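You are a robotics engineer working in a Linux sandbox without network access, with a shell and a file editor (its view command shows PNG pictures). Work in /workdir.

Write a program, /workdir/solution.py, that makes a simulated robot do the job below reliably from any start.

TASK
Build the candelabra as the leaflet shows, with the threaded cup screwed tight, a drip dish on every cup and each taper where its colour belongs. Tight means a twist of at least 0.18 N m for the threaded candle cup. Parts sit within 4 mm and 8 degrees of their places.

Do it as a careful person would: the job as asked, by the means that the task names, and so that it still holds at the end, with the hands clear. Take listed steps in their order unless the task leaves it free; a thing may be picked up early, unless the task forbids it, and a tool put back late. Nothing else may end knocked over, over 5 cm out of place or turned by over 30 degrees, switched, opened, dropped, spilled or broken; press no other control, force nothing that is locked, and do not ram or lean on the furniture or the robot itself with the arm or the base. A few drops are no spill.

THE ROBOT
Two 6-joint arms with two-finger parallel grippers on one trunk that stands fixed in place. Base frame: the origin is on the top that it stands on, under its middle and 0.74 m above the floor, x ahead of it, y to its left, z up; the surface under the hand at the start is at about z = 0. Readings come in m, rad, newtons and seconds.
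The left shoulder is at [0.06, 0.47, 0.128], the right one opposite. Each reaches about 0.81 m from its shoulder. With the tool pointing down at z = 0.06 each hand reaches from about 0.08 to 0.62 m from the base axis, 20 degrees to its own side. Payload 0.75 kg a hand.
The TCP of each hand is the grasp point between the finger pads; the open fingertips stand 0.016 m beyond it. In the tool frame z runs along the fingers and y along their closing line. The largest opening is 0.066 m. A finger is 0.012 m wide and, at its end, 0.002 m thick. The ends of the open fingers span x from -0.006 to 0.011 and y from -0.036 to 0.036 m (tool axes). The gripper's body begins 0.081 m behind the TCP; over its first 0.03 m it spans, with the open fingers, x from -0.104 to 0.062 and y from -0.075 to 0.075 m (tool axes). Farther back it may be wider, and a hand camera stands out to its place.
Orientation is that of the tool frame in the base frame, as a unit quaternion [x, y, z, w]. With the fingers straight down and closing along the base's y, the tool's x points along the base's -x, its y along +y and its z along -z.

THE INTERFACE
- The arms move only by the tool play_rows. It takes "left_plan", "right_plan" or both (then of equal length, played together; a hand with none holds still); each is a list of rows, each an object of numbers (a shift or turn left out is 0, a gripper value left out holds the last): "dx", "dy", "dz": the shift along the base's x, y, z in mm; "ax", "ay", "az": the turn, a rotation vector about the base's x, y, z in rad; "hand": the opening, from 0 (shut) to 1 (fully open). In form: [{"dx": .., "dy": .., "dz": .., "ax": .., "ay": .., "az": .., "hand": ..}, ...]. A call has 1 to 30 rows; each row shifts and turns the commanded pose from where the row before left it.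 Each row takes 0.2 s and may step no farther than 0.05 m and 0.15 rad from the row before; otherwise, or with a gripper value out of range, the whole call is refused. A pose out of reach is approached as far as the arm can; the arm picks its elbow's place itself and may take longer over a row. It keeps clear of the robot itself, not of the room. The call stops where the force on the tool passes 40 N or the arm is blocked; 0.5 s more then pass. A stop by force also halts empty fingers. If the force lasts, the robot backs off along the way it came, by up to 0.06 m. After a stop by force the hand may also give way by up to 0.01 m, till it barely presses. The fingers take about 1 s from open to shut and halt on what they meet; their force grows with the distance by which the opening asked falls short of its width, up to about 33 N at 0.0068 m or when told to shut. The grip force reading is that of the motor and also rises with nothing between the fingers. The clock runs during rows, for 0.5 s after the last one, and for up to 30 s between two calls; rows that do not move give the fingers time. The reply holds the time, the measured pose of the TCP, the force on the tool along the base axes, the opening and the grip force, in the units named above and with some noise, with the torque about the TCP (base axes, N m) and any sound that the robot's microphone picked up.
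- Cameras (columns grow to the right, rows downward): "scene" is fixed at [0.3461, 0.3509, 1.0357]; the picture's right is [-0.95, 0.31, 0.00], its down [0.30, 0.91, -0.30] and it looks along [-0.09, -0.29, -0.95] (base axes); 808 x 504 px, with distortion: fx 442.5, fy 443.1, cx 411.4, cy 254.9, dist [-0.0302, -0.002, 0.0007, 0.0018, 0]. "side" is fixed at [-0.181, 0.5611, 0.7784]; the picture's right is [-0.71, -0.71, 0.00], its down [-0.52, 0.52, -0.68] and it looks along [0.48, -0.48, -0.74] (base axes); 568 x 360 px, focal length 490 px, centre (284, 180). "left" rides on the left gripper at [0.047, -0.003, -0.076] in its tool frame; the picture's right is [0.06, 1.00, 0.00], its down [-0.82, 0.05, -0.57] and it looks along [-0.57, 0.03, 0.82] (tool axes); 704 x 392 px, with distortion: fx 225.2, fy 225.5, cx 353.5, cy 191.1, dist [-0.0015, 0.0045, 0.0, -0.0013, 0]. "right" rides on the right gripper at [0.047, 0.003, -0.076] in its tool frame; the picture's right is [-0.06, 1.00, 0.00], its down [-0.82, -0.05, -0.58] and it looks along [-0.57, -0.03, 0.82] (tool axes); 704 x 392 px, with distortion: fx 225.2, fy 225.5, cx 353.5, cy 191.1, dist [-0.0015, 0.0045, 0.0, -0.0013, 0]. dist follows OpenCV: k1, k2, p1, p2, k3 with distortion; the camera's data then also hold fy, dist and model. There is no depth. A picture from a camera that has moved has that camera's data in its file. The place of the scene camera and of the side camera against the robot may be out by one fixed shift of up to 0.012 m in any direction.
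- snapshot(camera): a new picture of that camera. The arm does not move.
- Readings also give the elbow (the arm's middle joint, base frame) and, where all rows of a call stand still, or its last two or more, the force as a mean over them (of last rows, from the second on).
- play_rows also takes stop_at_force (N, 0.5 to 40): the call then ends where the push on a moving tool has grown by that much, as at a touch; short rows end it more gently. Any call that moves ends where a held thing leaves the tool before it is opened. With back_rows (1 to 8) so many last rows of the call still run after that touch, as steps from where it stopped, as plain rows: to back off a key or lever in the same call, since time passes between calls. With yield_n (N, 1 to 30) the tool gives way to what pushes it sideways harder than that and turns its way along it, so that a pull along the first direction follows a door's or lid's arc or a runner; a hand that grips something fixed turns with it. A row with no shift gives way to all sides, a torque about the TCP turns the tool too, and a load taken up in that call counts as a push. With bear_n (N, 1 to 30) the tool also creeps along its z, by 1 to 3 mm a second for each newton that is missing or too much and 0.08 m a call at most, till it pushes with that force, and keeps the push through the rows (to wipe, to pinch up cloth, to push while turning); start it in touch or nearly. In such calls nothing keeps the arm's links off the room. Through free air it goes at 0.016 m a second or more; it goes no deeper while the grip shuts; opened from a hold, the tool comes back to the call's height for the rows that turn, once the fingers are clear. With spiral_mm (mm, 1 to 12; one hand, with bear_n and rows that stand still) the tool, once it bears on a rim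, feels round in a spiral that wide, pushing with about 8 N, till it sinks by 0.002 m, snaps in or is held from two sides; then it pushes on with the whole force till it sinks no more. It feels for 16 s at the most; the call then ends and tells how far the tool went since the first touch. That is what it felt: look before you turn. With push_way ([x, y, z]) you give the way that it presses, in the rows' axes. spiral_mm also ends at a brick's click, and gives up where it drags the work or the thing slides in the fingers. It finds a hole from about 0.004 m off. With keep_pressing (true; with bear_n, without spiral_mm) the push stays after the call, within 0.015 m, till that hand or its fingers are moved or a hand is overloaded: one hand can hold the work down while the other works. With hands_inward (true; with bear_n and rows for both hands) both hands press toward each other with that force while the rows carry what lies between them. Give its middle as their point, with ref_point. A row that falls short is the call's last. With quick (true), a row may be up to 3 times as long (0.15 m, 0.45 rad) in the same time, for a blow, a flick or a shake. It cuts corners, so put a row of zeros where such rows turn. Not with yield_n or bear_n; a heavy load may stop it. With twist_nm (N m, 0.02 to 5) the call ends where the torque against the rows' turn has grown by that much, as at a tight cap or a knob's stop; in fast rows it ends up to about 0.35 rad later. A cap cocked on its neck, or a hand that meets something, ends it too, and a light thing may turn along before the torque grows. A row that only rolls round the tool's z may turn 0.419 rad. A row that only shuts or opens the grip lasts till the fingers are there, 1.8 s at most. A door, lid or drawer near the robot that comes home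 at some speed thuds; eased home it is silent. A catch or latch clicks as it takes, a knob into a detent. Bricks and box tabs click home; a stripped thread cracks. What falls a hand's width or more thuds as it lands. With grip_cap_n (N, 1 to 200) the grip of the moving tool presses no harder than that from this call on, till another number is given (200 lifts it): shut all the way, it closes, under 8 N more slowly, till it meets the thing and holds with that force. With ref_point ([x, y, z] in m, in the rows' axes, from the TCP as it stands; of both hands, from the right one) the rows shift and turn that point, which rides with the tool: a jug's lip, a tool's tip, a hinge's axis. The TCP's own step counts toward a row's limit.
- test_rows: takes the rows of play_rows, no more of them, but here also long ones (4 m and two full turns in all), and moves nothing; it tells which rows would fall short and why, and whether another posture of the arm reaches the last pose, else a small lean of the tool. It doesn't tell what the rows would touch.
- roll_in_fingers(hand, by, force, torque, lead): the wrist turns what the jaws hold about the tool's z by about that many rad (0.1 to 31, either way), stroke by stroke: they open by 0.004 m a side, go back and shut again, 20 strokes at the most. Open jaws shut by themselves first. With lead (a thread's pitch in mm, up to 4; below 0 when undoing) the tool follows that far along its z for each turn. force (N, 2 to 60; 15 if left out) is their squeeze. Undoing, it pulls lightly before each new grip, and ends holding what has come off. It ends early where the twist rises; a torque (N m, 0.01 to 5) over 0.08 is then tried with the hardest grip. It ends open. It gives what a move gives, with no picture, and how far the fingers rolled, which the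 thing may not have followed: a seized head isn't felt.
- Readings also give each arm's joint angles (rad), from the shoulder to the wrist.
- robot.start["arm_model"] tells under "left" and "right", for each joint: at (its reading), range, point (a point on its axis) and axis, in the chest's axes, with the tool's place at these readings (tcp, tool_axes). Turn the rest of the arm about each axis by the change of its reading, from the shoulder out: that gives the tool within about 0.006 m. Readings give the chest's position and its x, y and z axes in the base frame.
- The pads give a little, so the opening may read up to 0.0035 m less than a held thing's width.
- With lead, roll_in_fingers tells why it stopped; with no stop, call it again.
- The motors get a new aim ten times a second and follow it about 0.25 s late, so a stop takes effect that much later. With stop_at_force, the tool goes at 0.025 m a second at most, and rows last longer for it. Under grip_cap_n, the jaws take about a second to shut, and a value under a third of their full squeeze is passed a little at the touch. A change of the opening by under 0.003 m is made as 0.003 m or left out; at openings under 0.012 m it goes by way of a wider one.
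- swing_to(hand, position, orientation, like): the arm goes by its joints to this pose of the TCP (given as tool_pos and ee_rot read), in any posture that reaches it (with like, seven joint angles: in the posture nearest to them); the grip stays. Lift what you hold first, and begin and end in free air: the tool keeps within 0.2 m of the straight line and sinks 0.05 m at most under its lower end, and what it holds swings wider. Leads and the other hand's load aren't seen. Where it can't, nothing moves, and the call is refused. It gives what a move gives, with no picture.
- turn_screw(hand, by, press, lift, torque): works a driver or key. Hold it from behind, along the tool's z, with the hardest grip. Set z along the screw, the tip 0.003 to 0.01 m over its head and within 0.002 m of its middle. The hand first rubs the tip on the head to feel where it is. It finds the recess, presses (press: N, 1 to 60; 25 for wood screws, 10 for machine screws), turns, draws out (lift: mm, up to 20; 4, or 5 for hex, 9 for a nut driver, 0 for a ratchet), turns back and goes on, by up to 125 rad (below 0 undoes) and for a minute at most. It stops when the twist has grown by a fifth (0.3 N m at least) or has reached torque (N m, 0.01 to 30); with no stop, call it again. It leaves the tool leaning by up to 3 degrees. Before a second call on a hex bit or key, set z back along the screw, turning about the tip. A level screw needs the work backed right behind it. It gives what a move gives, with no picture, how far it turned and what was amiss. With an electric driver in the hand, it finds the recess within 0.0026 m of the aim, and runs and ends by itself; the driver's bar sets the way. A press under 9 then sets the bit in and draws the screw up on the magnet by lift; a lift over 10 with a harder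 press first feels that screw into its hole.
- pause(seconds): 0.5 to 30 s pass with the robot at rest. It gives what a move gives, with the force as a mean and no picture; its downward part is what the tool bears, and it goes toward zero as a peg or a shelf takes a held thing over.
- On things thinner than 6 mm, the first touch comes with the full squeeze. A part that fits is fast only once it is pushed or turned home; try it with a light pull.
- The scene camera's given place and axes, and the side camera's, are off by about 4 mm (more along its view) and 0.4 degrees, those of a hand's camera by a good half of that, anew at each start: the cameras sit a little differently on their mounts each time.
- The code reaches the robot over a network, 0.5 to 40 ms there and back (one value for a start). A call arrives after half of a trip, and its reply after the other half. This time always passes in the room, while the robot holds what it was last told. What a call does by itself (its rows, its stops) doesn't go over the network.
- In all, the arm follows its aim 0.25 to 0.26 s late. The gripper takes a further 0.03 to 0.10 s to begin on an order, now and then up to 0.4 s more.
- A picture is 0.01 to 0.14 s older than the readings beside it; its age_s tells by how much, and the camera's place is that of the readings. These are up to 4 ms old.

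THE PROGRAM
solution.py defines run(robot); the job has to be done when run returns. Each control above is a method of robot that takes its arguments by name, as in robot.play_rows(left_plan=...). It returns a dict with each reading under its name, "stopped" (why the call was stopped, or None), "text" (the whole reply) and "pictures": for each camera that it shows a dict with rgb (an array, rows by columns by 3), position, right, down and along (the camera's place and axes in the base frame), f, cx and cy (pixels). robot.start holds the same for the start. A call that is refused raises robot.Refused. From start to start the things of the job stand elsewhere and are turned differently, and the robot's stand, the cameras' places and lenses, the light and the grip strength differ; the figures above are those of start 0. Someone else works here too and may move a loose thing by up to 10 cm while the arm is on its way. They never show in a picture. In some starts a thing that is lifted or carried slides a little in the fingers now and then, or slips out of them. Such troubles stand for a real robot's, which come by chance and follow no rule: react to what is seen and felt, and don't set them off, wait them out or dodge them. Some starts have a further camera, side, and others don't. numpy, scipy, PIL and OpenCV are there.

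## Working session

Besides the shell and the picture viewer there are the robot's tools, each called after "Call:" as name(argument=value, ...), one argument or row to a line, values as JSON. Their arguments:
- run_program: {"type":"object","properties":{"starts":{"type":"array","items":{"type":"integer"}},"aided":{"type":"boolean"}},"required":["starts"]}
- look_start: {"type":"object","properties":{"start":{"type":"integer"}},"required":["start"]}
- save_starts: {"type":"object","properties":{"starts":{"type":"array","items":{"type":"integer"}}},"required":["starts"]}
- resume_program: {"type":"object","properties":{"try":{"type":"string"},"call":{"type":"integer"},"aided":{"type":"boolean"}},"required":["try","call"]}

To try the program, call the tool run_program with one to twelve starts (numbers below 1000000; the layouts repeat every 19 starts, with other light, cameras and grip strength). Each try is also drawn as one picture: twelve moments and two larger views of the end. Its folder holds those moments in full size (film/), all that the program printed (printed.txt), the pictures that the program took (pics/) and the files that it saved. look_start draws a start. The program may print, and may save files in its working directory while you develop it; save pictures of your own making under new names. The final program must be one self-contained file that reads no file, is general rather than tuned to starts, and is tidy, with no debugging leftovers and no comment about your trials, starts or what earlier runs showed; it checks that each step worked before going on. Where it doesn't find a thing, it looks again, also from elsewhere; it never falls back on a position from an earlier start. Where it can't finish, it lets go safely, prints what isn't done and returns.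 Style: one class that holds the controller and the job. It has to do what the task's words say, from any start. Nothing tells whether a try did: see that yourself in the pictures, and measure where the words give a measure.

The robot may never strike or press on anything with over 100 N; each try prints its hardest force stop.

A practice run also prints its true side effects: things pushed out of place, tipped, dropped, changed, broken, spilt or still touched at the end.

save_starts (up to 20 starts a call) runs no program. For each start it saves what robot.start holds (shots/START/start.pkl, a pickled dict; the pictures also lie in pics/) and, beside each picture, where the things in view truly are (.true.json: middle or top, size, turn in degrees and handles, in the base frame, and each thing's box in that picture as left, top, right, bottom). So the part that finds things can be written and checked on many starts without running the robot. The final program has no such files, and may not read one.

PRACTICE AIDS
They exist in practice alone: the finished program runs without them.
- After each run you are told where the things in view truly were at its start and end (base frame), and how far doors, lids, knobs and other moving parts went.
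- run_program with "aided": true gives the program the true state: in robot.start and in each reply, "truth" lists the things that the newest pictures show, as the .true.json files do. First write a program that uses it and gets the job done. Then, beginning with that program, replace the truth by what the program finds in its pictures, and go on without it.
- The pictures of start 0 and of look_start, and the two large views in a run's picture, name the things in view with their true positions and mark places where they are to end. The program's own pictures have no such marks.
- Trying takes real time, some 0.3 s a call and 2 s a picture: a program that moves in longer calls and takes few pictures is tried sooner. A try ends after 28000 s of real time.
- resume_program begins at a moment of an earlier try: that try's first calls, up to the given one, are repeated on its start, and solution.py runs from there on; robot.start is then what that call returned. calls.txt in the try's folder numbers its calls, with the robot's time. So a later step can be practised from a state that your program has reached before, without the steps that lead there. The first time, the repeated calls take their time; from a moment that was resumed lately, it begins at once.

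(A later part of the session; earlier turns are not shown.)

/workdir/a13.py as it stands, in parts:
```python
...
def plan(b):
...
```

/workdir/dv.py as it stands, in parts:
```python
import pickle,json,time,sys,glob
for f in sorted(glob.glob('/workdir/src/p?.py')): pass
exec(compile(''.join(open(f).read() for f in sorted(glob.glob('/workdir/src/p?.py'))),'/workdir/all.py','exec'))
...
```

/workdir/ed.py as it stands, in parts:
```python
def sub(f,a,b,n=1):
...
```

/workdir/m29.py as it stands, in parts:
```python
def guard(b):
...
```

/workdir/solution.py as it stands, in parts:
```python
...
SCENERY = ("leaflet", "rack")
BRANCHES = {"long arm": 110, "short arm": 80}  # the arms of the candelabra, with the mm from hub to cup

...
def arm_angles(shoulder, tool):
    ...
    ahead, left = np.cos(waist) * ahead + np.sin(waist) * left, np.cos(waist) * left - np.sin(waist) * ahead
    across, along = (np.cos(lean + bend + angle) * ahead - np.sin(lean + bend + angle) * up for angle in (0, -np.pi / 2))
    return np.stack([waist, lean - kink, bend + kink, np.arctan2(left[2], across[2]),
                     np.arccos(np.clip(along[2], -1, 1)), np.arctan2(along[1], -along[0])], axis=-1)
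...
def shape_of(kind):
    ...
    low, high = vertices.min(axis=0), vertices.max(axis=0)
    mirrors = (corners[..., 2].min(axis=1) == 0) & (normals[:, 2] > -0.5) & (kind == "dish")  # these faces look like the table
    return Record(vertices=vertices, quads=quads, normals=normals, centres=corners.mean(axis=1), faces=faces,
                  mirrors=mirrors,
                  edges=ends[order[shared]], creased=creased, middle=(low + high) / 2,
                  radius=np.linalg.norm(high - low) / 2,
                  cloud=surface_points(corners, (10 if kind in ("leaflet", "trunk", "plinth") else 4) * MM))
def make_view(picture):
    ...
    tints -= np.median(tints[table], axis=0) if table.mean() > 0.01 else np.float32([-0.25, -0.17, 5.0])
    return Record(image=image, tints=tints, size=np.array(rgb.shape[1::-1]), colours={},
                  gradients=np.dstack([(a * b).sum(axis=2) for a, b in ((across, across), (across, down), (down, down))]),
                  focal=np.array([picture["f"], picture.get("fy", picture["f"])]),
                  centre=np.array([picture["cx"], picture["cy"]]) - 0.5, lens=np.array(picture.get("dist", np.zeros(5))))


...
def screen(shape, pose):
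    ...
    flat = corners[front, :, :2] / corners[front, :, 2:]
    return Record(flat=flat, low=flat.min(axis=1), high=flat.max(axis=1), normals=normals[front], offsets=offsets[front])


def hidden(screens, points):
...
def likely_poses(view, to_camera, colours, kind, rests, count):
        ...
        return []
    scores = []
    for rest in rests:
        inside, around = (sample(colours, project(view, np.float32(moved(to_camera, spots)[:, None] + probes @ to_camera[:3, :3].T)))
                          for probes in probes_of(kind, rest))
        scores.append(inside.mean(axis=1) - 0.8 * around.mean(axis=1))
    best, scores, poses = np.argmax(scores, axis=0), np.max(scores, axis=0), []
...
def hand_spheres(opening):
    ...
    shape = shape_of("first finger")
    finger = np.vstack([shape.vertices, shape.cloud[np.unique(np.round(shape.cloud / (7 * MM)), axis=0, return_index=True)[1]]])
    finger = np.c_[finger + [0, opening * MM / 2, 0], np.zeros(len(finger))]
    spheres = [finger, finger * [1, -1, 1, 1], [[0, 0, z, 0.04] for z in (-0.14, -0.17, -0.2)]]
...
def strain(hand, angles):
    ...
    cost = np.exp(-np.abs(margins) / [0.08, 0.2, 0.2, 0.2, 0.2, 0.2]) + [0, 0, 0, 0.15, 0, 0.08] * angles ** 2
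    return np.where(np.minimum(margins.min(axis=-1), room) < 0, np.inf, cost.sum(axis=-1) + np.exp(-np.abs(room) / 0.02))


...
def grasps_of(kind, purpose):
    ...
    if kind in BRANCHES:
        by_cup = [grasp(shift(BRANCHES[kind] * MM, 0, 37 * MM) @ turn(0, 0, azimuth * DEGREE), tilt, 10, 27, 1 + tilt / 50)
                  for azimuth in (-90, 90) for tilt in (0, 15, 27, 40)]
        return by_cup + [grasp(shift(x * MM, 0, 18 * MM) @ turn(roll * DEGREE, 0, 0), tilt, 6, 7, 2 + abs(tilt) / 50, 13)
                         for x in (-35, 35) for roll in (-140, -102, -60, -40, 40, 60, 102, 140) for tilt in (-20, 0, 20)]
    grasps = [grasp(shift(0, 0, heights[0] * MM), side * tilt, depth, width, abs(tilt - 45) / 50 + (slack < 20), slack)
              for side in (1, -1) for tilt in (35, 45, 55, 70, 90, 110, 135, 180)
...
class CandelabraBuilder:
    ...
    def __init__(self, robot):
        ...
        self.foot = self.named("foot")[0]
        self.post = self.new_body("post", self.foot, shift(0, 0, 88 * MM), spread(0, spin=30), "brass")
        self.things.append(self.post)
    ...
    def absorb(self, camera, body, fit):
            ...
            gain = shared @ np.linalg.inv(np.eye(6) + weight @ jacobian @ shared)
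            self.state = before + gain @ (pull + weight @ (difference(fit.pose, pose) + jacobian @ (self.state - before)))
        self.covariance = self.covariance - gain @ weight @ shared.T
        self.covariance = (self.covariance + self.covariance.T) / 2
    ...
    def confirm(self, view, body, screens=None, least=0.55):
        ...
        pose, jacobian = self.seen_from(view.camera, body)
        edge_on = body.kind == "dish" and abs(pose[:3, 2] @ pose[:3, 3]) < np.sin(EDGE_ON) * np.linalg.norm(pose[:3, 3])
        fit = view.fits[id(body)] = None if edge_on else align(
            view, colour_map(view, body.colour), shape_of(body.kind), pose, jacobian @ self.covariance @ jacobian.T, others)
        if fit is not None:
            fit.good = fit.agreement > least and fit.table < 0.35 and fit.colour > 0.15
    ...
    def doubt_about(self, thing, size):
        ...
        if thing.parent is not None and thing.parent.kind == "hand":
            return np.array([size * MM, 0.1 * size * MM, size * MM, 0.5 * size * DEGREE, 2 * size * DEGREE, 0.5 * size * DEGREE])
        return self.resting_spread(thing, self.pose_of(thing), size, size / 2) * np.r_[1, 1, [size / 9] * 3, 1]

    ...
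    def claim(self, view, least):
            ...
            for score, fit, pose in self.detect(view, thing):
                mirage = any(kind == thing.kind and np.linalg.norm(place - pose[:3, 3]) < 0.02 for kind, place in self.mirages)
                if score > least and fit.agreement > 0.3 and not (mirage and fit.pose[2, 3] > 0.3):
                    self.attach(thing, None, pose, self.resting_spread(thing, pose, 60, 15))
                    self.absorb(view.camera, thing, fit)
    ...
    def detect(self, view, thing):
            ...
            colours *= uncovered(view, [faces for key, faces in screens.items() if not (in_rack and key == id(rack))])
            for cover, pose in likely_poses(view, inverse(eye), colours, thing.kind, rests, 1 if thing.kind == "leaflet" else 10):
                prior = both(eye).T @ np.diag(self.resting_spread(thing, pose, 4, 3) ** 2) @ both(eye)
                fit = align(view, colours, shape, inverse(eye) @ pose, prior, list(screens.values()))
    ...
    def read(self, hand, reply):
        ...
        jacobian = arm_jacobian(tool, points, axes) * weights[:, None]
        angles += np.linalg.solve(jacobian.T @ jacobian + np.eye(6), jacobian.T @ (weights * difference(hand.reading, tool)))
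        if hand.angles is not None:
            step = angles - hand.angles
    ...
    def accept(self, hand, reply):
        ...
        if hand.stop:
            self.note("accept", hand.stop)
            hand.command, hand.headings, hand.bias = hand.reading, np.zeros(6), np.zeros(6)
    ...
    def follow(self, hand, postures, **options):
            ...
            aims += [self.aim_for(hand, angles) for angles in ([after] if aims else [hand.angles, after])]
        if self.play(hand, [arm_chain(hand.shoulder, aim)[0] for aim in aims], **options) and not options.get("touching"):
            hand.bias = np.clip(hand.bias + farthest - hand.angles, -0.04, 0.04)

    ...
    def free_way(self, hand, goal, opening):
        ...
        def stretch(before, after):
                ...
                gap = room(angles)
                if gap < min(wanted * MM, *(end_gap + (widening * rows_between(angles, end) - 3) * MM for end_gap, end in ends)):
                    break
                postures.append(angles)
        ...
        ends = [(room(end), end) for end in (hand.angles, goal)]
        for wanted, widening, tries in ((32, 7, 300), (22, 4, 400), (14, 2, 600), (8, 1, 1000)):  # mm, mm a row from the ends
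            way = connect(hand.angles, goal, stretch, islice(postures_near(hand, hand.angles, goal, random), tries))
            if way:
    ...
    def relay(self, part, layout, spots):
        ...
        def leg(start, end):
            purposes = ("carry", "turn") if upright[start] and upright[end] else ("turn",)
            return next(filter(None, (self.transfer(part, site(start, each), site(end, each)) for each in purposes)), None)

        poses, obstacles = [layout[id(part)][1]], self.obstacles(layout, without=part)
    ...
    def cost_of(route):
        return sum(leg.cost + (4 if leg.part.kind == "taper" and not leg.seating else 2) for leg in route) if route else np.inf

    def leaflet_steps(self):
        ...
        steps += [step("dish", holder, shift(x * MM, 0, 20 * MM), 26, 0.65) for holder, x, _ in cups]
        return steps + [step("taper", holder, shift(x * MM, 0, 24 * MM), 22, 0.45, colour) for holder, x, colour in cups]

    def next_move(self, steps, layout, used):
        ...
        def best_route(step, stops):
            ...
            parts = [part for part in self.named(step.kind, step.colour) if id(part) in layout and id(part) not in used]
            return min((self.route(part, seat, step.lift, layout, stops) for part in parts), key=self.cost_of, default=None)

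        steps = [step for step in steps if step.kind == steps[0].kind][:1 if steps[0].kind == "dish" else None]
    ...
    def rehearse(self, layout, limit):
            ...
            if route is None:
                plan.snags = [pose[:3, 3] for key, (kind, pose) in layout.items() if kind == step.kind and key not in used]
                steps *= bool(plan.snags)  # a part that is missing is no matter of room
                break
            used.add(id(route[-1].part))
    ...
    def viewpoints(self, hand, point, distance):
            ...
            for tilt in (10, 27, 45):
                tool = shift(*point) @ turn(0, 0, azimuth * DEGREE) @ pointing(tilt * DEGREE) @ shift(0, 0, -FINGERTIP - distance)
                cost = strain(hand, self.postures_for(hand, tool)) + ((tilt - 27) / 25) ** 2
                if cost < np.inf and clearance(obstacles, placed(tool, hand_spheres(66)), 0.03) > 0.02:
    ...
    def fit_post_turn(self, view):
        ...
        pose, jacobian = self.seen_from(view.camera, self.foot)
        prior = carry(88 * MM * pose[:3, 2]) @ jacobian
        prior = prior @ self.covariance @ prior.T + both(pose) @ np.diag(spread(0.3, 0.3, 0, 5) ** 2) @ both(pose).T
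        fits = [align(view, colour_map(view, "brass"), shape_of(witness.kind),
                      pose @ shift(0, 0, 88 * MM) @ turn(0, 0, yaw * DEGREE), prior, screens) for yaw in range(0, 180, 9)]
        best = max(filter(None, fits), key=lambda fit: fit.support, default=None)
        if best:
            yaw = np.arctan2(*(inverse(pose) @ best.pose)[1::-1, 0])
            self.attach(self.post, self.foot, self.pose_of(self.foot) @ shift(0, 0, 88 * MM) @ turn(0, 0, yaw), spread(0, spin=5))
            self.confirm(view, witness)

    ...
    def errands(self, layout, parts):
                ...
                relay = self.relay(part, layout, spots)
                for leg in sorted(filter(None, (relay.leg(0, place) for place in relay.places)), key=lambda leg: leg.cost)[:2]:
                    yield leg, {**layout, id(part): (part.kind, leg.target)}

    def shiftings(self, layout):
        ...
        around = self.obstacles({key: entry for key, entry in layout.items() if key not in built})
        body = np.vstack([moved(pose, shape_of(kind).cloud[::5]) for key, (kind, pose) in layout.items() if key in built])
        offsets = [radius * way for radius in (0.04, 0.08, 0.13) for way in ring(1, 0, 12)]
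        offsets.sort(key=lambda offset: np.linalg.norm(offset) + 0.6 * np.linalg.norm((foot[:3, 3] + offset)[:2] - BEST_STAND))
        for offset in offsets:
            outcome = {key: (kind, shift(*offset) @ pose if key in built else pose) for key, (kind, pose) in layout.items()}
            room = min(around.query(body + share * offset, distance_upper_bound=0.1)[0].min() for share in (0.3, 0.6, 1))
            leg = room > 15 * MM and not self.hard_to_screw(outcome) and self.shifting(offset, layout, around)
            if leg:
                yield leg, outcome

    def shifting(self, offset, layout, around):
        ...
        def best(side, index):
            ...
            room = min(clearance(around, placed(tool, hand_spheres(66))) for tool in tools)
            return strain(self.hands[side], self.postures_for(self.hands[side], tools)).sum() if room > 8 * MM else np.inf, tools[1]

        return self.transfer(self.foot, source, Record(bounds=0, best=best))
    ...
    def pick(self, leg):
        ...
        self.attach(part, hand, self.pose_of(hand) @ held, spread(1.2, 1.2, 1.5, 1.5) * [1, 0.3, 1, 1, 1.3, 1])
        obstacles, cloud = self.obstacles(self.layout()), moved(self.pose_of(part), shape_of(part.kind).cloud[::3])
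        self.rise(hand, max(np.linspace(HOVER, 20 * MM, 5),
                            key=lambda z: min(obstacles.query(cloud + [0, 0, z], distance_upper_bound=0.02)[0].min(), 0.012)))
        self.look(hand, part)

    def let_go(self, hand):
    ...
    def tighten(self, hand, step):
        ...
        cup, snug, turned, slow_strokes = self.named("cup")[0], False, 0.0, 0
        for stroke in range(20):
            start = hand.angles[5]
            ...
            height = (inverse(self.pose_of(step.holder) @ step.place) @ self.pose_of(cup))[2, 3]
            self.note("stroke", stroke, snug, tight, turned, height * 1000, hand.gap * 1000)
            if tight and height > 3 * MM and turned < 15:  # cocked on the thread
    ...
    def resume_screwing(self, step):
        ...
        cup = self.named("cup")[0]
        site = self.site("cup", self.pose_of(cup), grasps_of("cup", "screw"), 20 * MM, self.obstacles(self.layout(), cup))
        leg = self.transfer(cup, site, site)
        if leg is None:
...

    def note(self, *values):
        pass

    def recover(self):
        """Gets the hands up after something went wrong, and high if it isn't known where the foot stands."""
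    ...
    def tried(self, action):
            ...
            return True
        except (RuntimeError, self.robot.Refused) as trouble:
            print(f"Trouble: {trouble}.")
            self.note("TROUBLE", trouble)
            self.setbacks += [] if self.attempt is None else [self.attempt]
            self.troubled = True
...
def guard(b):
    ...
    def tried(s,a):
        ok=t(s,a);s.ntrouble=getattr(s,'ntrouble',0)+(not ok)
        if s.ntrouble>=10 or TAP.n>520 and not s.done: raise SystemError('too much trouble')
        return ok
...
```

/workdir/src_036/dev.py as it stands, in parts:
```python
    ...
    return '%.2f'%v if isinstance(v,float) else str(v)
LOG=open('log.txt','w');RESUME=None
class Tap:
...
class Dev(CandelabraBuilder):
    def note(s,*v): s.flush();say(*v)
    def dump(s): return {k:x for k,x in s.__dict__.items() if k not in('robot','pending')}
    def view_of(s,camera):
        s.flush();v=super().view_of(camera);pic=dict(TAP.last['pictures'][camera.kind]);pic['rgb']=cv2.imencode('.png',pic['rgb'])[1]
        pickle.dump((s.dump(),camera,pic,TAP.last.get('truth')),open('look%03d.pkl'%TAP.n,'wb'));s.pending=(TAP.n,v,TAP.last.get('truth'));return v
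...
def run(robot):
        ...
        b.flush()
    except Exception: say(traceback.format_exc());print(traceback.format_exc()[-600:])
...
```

```bash
cd /workdir && python - <<'E'
from ed import *
sub('p1',"""    across, along = (np.cos(lean + bend + angle) * ahead - np.sin(lean + bend + angle) * up for angle in (0, -np.pi / 2))
""","""    across, along = (np.cos(angle) * ahead - np.sin(angle) * up for angle in (lean + bend, lean + bend - np.pi / 2))
""")
sub('p2',"""    mirrors = (corners[..., 2].min(axis=1) == 0) & (normals[:, 2] > -0.5) & (kind == "dish")  # these faces look like the table
    return Record(vertices=vertices, quads=quads, normals=normals, centres=corners.mean(axis=1), faces=faces,
                  mirrors=mirrors,
                  edges=ends[order[shared]], creased=creased, middle=(low + high) / 2,
""","""    mirrors = (corners[..., 2].min(axis=1) == 0) & (normals[:, 2] > -0.5) & (kind == "dish")  # they mirror the table
    return Record(vertices=vertices, quads=quads, normals=normals, centres=corners.mean(axis=1), faces=faces,
                  mirrors=mirrors, edges=ends[order[shared]], creased=creased, middle=(low + high) / 2,
""")
sub('p2',"""    return Record(image=image, tints=tints, size=np.array(rgb.shape[1::-1]), colours={},
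                  gradients=np.dstack([(a * b).sum(axis=2) for a, b in ((across, across), (across, down), (down, down))]),
                  focal=np.array([picture["f"], picture.get("fy", picture["f"])]),
                  centre=np.array([picture["cx"], picture["cy"]]) - 0.5, lens=np.array(picture.get("dist", np.zeros(5))))
""","""    gradients = np.dstack([(a * b).sum(axis=2) for a, b in ((across, across), (across, down), (down, down))])
    return Record(image=image, tints=tints, size=np.array(rgb.shape[1::-1]), colours={}, gradients=gradients,
                  focal=np.array([picture["f"], picture.get("fy", picture["f"])]),
                  centre=np.array([picture["cx"], picture["cy"]]) - 0.5,
                  lens=np.array(picture.get("dist", np.zeros(5))))
""")
sub('p2',"""    return Record(flat=flat, low=flat.min(axis=1), high=flat.max(axis=1), normals=normals[front], offsets=offsets[front])
""","""    return Record(flat=flat, low=flat.min(axis=1), high=flat.max(axis=1),
                  normals=normals[front], offsets=offsets[front])
""")
sub('p3',"""        inside, around = (sample(colours, project(view, np.float32(moved(to_camera, spots)[:, None] + probes @ to_camera[:3, :3].T)))
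                          for probes in probes_of(kind, rest))
""","""        inside, around = (sample(colours, project(view, np.float32(origins + probes @ to_camera[:3, :3].T)))
                          for probes in probes_of(kind, rest))
""")
sub('p3',"""    scores = []
    for rest in rests:""","""    scores, origins = [], moved(to_camera, spots)[:, None]
    for rest in rests:""")
sub('p3',"""    finger = np.vstack([shape.vertices, shape.cloud[np.unique(np.round(shape.cloud / (7 * MM)), axis=0, return_index=True)[1]]])
""","""    sparse = np.unique(np.round(shape.cloud / (7 * MM)), axis=0, return_index=True)[1]
    finger = np.vstack([shape.vertices, shape.cloud[sparse]])
""")
sub('p3',"""    return np.where(np.minimum(margins.min(axis=-1), room) < 0, np.inf, cost.sum(axis=-1) + np.exp(-np.abs(room) / 0.02))
""","""    beyond = np.minimum(margins.min(axis=-1), room) < 0
    return np.where(beyond, np.inf, cost.sum(axis=-1) + np.exp(-np.abs(room) / 0.02))
""")
sub('p3',"""        by_cup = [grasp(shift(BRANCHES[kind] * MM, 0, 37 * MM) @ turn(0, 0, azimuth * DEGREE), tilt, 10, 27, 1 + tilt / 50)
                  for azimuth in (-90, 90) for tilt in (0, 15, 27, 40)]
        return by_cup + [grasp(shift(x * MM, 0, 18 * MM) @ turn(roll * DEGREE, 0, 0), tilt, 6, 7, 2 + abs(tilt) / 50, 13)
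                         for x in (-35, 35) for roll in (-140, -102, -60, -40, 40, 60, 102, 140) for tilt in (-20, 0, 20)]
""","""        cup = shift(BRANCHES[kind] * MM, 0, 37 * MM)
        by_cup = [grasp(cup @ turn(0, 0, azimuth * DEGREE), tilt, 10, 27, 1 + tilt / 50)
                  for azimuth in (-90, 90) for tilt in (0, 15, 27, 40)]
        by_rod = [grasp(shift(x * MM, 0, 18 * MM) @ turn(roll * DEGREE, 0, 0), tilt, 6, 7, 2 + abs(tilt) / 50, 13)
                  for x in (-35, 35) for roll in (-140, -102, -60, -40, 40, 60, 102, 140) for tilt in (-20, 0, 20)]
        return by_cup + by_rod
""")
sub('p4',"""            self.state = before + gain @ (pull + weight @ (difference(fit.pose, pose) + jacobian @ (self.state - before)))
""","""            gap = difference(fit.pose, pose) + jacobian @ (self.state - before)
            self.state = before + gain @ (pull + weight @ gap)
""")
sub('p4',"""        edge_on = body.kind == "dish" and abs(pose[:3, 2] @ pose[:3, 3]) < np.sin(EDGE_ON) * np.linalg.norm(pose[:3, 3])
        fit = view.fits[id(body)] = None if edge_on else align(
            view, colour_map(view, body.colour), shape_of(body.kind), pose, jacobian @ self.covariance @ jacobian.T, others)
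""","""        prior = jacobian @ self.covariance @ jacobian.T
        edge_on = body.kind == "dish" and abs(pose[:3, 2] @ pose[:3, 3]) < np.sin(EDGE_ON) * np.linalg.norm(pose[:3, 3])
        fit = None if edge_on else align(view, colour_map(view, body.colour), shape_of(body.kind), pose, prior, others)
        view.fits[id(body)] = fit
""")
sub('p4',"""            return np.array([size * MM, 0.1 * size * MM, size * MM, 0.5 * size * DEGREE, 2 * size * DEGREE, 0.5 * size * DEGREE])
""","""            return size * np.array([MM, 0.1 * MM, MM, 0.5 * DEGREE, 2 * DEGREE, 0.5 * DEGREE])
""")
sub('p4',"""                mirage = any(kind == thing.kind and np.linalg.norm(place - pose[:3, 3]) < 0.02 for kind, place in self.mirages)
""","""                mirage = any(kind == thing.kind and np.linalg.norm(place - pose[:3, 3]) < 0.02
                             for kind, place in self.mirages)
""")
sub('p4',"""            for cover, pose in likely_poses(view, inverse(eye), colours, thing.kind, rests, 1 if thing.kind == "leaflet" else 10):
""","""            count = 1 if thing.kind == "leaflet" else 10
            for cover, pose in likely_poses(view, inverse(eye), colours, thing.kind, rests, count):
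""")
sub('p4',"""        angles += np.linalg.solve(jacobian.T @ jacobian + np.eye(6), jacobian.T @ (weights * difference(hand.reading, tool)))
""","""        gap = weights * difference(hand.reading, tool)
        angles += np.linalg.solve(jacobian.T @ jacobian + np.eye(6), jacobian.T @ gap)
""")
sub('p5',"""        if self.play(hand, [arm_chain(hand.shoulder, aim)[0] for aim in aims], **options) and not options.get("touching"):
""","""        poses = [arm_chain(hand.shoulder, aim)[0] for aim in aims]
        if self.play(hand, poses, **options) and not options.get("touching"):
""")
sub('p5',"""                if gap < min(wanted * MM, *(end_gap + (widening * rows_between(angles, end) - 3) * MM for end_gap, end in ends)):
""","""                near_ends = [end_gap + (widening * rows_between(angles, end) - 3) * MM for end_gap, end in ends]
                if gap < min(wanted * MM, *near_ends):
""")
sub('p5',"""        for wanted, widening, tries in ((32, 7, 300), (22, 4, 400), (14, 2, 600), (8, 1, 1000)):  # mm, mm a row from the ends
""","""        # The room that is wanted (mm) is less near the ends, from where it widens by so many mm a row.
        for wanted, widening, tries in ((32, 7, 300), (22, 4, 400), (14, 2, 600), (8, 1, 1000)):
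""")
sub('p5',"""            return next(filter(None, (self.transfer(part, site(start, each), site(end, each)) for each in purposes)), None)
""","""            legs = (self.transfer(part, site(start, each), site(end, each)) for each in purposes)
            return next(filter(None, legs), None)
""")
sub('p5',"""        return sum(leg.cost + (4 if leg.part.kind == "taper" and not leg.seating else 2) for leg in route) if route else np.inf
""","""        if not route:
            return np.inf
        return sum(leg.cost + (4 if leg.part.kind == "taper" and not leg.seating else 2) for leg in route)
""")
sub('p6',"""        return steps + [step("taper", holder, shift(x * MM, 0, 24 * MM), 22, 0.45, colour) for holder, x, colour in cups]
""","""        steps += [step("taper", holder, shift(x * MM, 0, 24 * MM), 22, 0.45, colour) for holder, x, colour in cups]
        return steps
""")
sub('p6',"""            return min((self.route(part, seat, step.lift, layout, stops) for part in parts), key=self.cost_of, default=None)
""","""            routes = (self.route(part, seat, step.lift, layout, stops) for part in parts)
            return min(routes, key=self.cost_of, default=None)
""")
sub('p6',"""                plan.snags = [pose[:3, 3] for key, (kind, pose) in layout.items() if kind == step.kind and key not in used]
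""","""                plan.snags = [pose[:3, 3] for key, (kind, pose) in layout.items()
                              if kind == step.kind and key not in used]
""")
sub('p6',"""                tool = shift(*point) @ turn(0, 0, azimuth * DEGREE) @ pointing(tilt * DEGREE) @ shift(0, 0, -FINGERTIP - distance)
""","""                attitude = turn(0, 0, azimuth * DEGREE) @ pointing(tilt * DEGREE)
                tool = shift(*point) @ attitude @ shift(0, 0, -FINGERTIP - distance)
""")
sub('p6',"""                      pose @ shift(0, 0, 88 * MM) @ turn(0, 0, yaw * DEGREE), prior, screens) for yaw in range(0, 180, 9)]
""","""                      pose @ POST_PLACE @ turn(0, 0, yaw * DEGREE), prior, screens) for yaw in range(0, 180, 9)]
""")
sub('p6',"""            self.attach(self.post, self.foot, self.pose_of(self.foot) @ shift(0, 0, 88 * MM) @ turn(0, 0, yaw), spread(0, spin=5))
""","""            self.attach(self.post, self.foot, self.pose_of(self.foot) @ POST_PLACE @ turn(0, 0, yaw), spread(0, spin=5))
""")
sub('p6',"POST_PLACE","shift(0, 0, POST_BASE)",0)
sub('p6',"""            self.attach(self.post, self.foot, self.pose_of(self.foot) @ shift(0, 0, POST_BASE) @ turn(0, 0, yaw), spread(0, spin=5))
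""","""            post = self.pose_of(self.foot) @ shift(0, 0, POST_BASE) @ turn(0, 0, yaw)
            self.attach(self.post, self.foot, post, spread(0, spin=5))
""")
sub('p6',"""        fits = [align(view, colour_map(view, "brass"), shape_of(witness.kind),
                      pose @ shift(0, 0, POST_BASE) @ turn(0, 0, yaw * DEGREE), prior, screens) for yaw in range(0, 180, 9)]
""","""        guesses = [pose @ shift(0, 0, POST_BASE) @ turn(0, 0, yaw * DEGREE) for yaw in range(0, 180, 9)]
        fits = [align(view, colour_map(view, "brass"), shape_of(witness.kind), each, prior, screens) for each in guesses]
""")
sub('p6',"""        fits = [align(view, colour_map(view, "brass"), shape_of(witness.kind), each, prior, screens) for each in guesses]
""","""        fits = [align(view, colour_map(view, "brass"), shape_of(witness.kind), guess, prior, screens)
                for guess in guesses]
""")
sub('p6',"carry(88 * MM * pose[:3, 2])","carry(POST_BASE * pose[:3, 2])")
sub('p4',"shift(0, 0, 88 * MM)","shift(0, 0, POST_BASE)")
sub('p1',"""BRANCHES = {""","""POST_BASE = 88 * MM  # the height on the foot at which its square post begins
BRANCHES = {""")
sub('p6',"""                for leg in sorted(filter(None, (relay.leg(0, place) for place in relay.places)), key=lambda leg: leg.cost)[:2]:
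""","""                legs = filter(None, (relay.leg(0, place) for place in relay.places))
                for leg in sorted(legs, key=lambda each: each.cost)[:2]:
""")
sub('p6',"""        body = np.vstack([moved(pose, shape_of(kind).cloud[::5]) for key, (kind, pose) in layout.items() if key in built])
        offsets = [radius * way for radius in (0.04, 0.08, 0.13) for way in ring(1, 0, 12)]
        offsets.sort(key=lambda offset: np.linalg.norm(offset) + 0.6 * np.linalg.norm((foot[:3, 3] + offset)[:2] - BEST_STAND))
        for offset in offsets:
            outcome = {key: (kind, shift(*offset) @ pose if key in built else pose) for key, (kind, pose) in layout.items()}
            room = min(around.query(body + share * offset, distance_upper_bound=0.1)[0].min() for share in (0.3, 0.6, 1))
""","""        body = np.vstack([moved(pose, shape_of(kind).cloud[::5])
                          for key, (kind, pose) in layout.items() if key in built])
        offsets = [radius * way for radius in (0.04, 0.08, 0.13) for way in ring(1, 0, 12)]
        offsets.sort(key=lambda each: np.linalg.norm(each) + 0.6 * np.linalg.norm(foot[:2, 3] + each[:2] - BEST_STAND))
        for offset in offsets:
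            outcome = {key: (kind, shift(*offset) @ pose if key in built else pose)
                       for key, (kind, pose) in layout.items()}
            room = min(around.query(body + share * offset, distance_upper_bound=0.1)[0].min()
                       for share in (0.3, 0.6, 1))
""")
sub('p6',"""            return strain(self.hands[side], self.postures_for(self.hands[side], tools)).sum() if room > 8 * MM else np.inf, tools[1]
""","""            cost = strain(self.hands[side], self.postures_for(self.hands[side], tools)).sum()
            return cost if room > 8 * MM else np.inf, tools[1]
""")
sub('p6',"""        obstacles, cloud = self.obstacles(self.layout()), moved(self.pose_of(part), shape_of(part.kind).cloud[::3])
        self.rise(hand, max(np.linspace(HOVER, 20 * MM, 5),
                            key=lambda z: min(obstacles.query(cloud + [0, 0, z], distance_upper_bound=0.02)[0].min(), 0.012)))
""","""        obstacles, cloud = self.obstacles(self.layout()), moved(self.pose_of(part), shape_of(part.kind).cloud[::3])
        heights = np.linspace(HOVER, 20 * MM, 5)
        gaps = [obstacles.query(cloud + [0, 0, height], distance_upper_bound=0.02)[0].min() for height in heights]
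        self.rise(hand, heights[np.minimum(gaps, 12 * MM).argmax()])
""")
sub('p6',"""        site = self.site("cup", self.pose_of(cup), grasps_of("cup", "screw"), 20 * MM, self.obstacles(self.layout(), cup))
""","""        obstacles = self.obstacles(self.layout(), without=cup)
        site = self.site("cup", self.pose_of(cup), grasps_of("cup", "screw"), 20 * MM, obstacles)
""")
sub('p6',"""        except (RuntimeError, self.robot.Refused) as trouble:
            print(f"Trouble: {trouble}.")
            self.note("TROUBLE", trouble)
""","""        except Exception as trouble:  # whatever it is, the hands mustn't be left where they are
            print(f"Trouble: {trouble}.")
            self.note("TROUBLE", trouble)
""")
sub('p6',"""        for stroke in range(20):""","""        for _ in range(20):""")
sub('p6',"""self.note("stroke", stroke, snug""","""self.note("stroke", _, snug""")
E
cat > mkfinal.py <<'E'
import glob,re,ast
s=''.join(open(f).read() for f in sorted(glob.glob('/workdir/src/p?.py')))
s=s.replace("    def note(self, *values):\n        pass\n\n","")
s=''.join(l for l in s.splitlines(True) if not l.strip().startswith('self.note('))
assert 'note' not in s.replace('denote','')
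ast.parse(s)
open('/workdir/solution.py','w').write(s)
print(len(s.splitlines()),'lines; long:',[i+1 for i,l in enumerate(s.splitlines()) if len(l)>120])
E
cat > build.sh <<'E'
#!/bin/bash
cd /workdir; if [ "$1" = final ]; then python mkfinal.py; else cat src/p?.py src/dev.py $1 > solution.py; fi; python -c "import ast;ast.parse(open('solution.py').read())"
E
python - <<'E'
import re
p='/workdir/src/dev.py';s=open(p).read()
s=s.replace("    def note(s,*v): s.flush();say(*v)\n","""    def note(s,*v):
        s.flush();say(*v)
        if v[0]=='TROUBLE' and not isinstance(v[1],RuntimeError): say(traceback.format_exc());print('EXC',traceback.format_exc()[-500:])
""")
s=s.replace("    except Exception: say(","    except (Exception,Abort): say(").replace("LOG=open(","class Abort(BaseException): pass\nLOG=open(")
open(p,'w').write(s)
for m in('m29','m30'):
    p='/workdir/%s.py'%m;s=open(p).read().replace('SystemError','Abort');open(p,'w').write(s)
E
./build.sh final; grep -n "note" solution.py; cp solution.py final_a.py
python - <<'E'
# unused names / undefined names check
import ast,builtins,symtable
src=open('/workdir/solution.py').read();t=ast.parse(src)
top=set()
for n in t.body:
    if isinstance(n,(ast.FunctionDef,ast.ClassDef)): top.add(n.name)
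    elif isinstance(n,ast.Assign):
        for x in ast.walk(n.targets[0]):
            if isinstance(x,ast.Name): top.add(x.id)
    elif isinstance(n,(ast.Import,ast.ImportFrom)):
        for a in n.names: top.add((a.asname or a.name).split('.')[0])
loads={x.id for x in ast.walk(t) if isinstance(x,ast.Name) and isinstance(x.ctx,ast.Load)}
print('unused top',top-loads)
attrs={x.attr for x in ast.walk(t) if isinstance(x,ast.Attribute) and isinstance(x.ctx,ast.Load)}
c=[n for n in t.body if isinstance(n,ast.ClassDef)][0]
meth={m.name for m in c.body if isinstance(m,ast.FunctionDef)}
print('unused meth',meth-attrs)
st={x.attr for x in ast.walk(t) if isinstance(x,ast.Attribute) and isinstance(x.ctx,ast.Store)}|{k.arg for x in ast.walk(t) if isinstance(x,ast.Call) and getattr(x.func,'id','')=='Record' for k in x.keywords if k.arg}
print('stored never read',st-attrs)
selfl={x.attr for x in ast.walk(t) if isinstance(x,ast.Attribute) and getattr(x.value,'id','')=='self'}
print('self undefined',selfl-meth-st)
def walk(s):
    for y in s.get_symbols():
        if y.is_global() and y.is_referenced() and y.get_name() not in top and not hasattr(builtins,y.get_name()): print('undefined',s.get_name(),y.get_name())
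    for ch in s.get_children(): walk(ch)
walk(symtable.symtable(src,'s','exec'))
for f in ast.walk(t):
    if isinstance(f,ast.FunctionDef):
        S={x.id for x in ast.walk(f) if isinstance(x,ast.Name) and isinstance(x.ctx,ast.Store)}|{a.arg for a in f.args.args};L={x.id for x in ast.walk(f) if isinstance(x,ast.Name) and isinstance(x.ctx,ast.Load)}
        if S-L-{'_'}: print('unused local',f.name,S-L-{'_'})
E
```

```text
2065 lines; long: []
unused top {'run'}
unused meth {'__init__'}
stored never read set()
self undefined set()
```

```bash
cd /workdir && ./build.sh m29.py && cp -r src src_037
```

```text
(no output)
```

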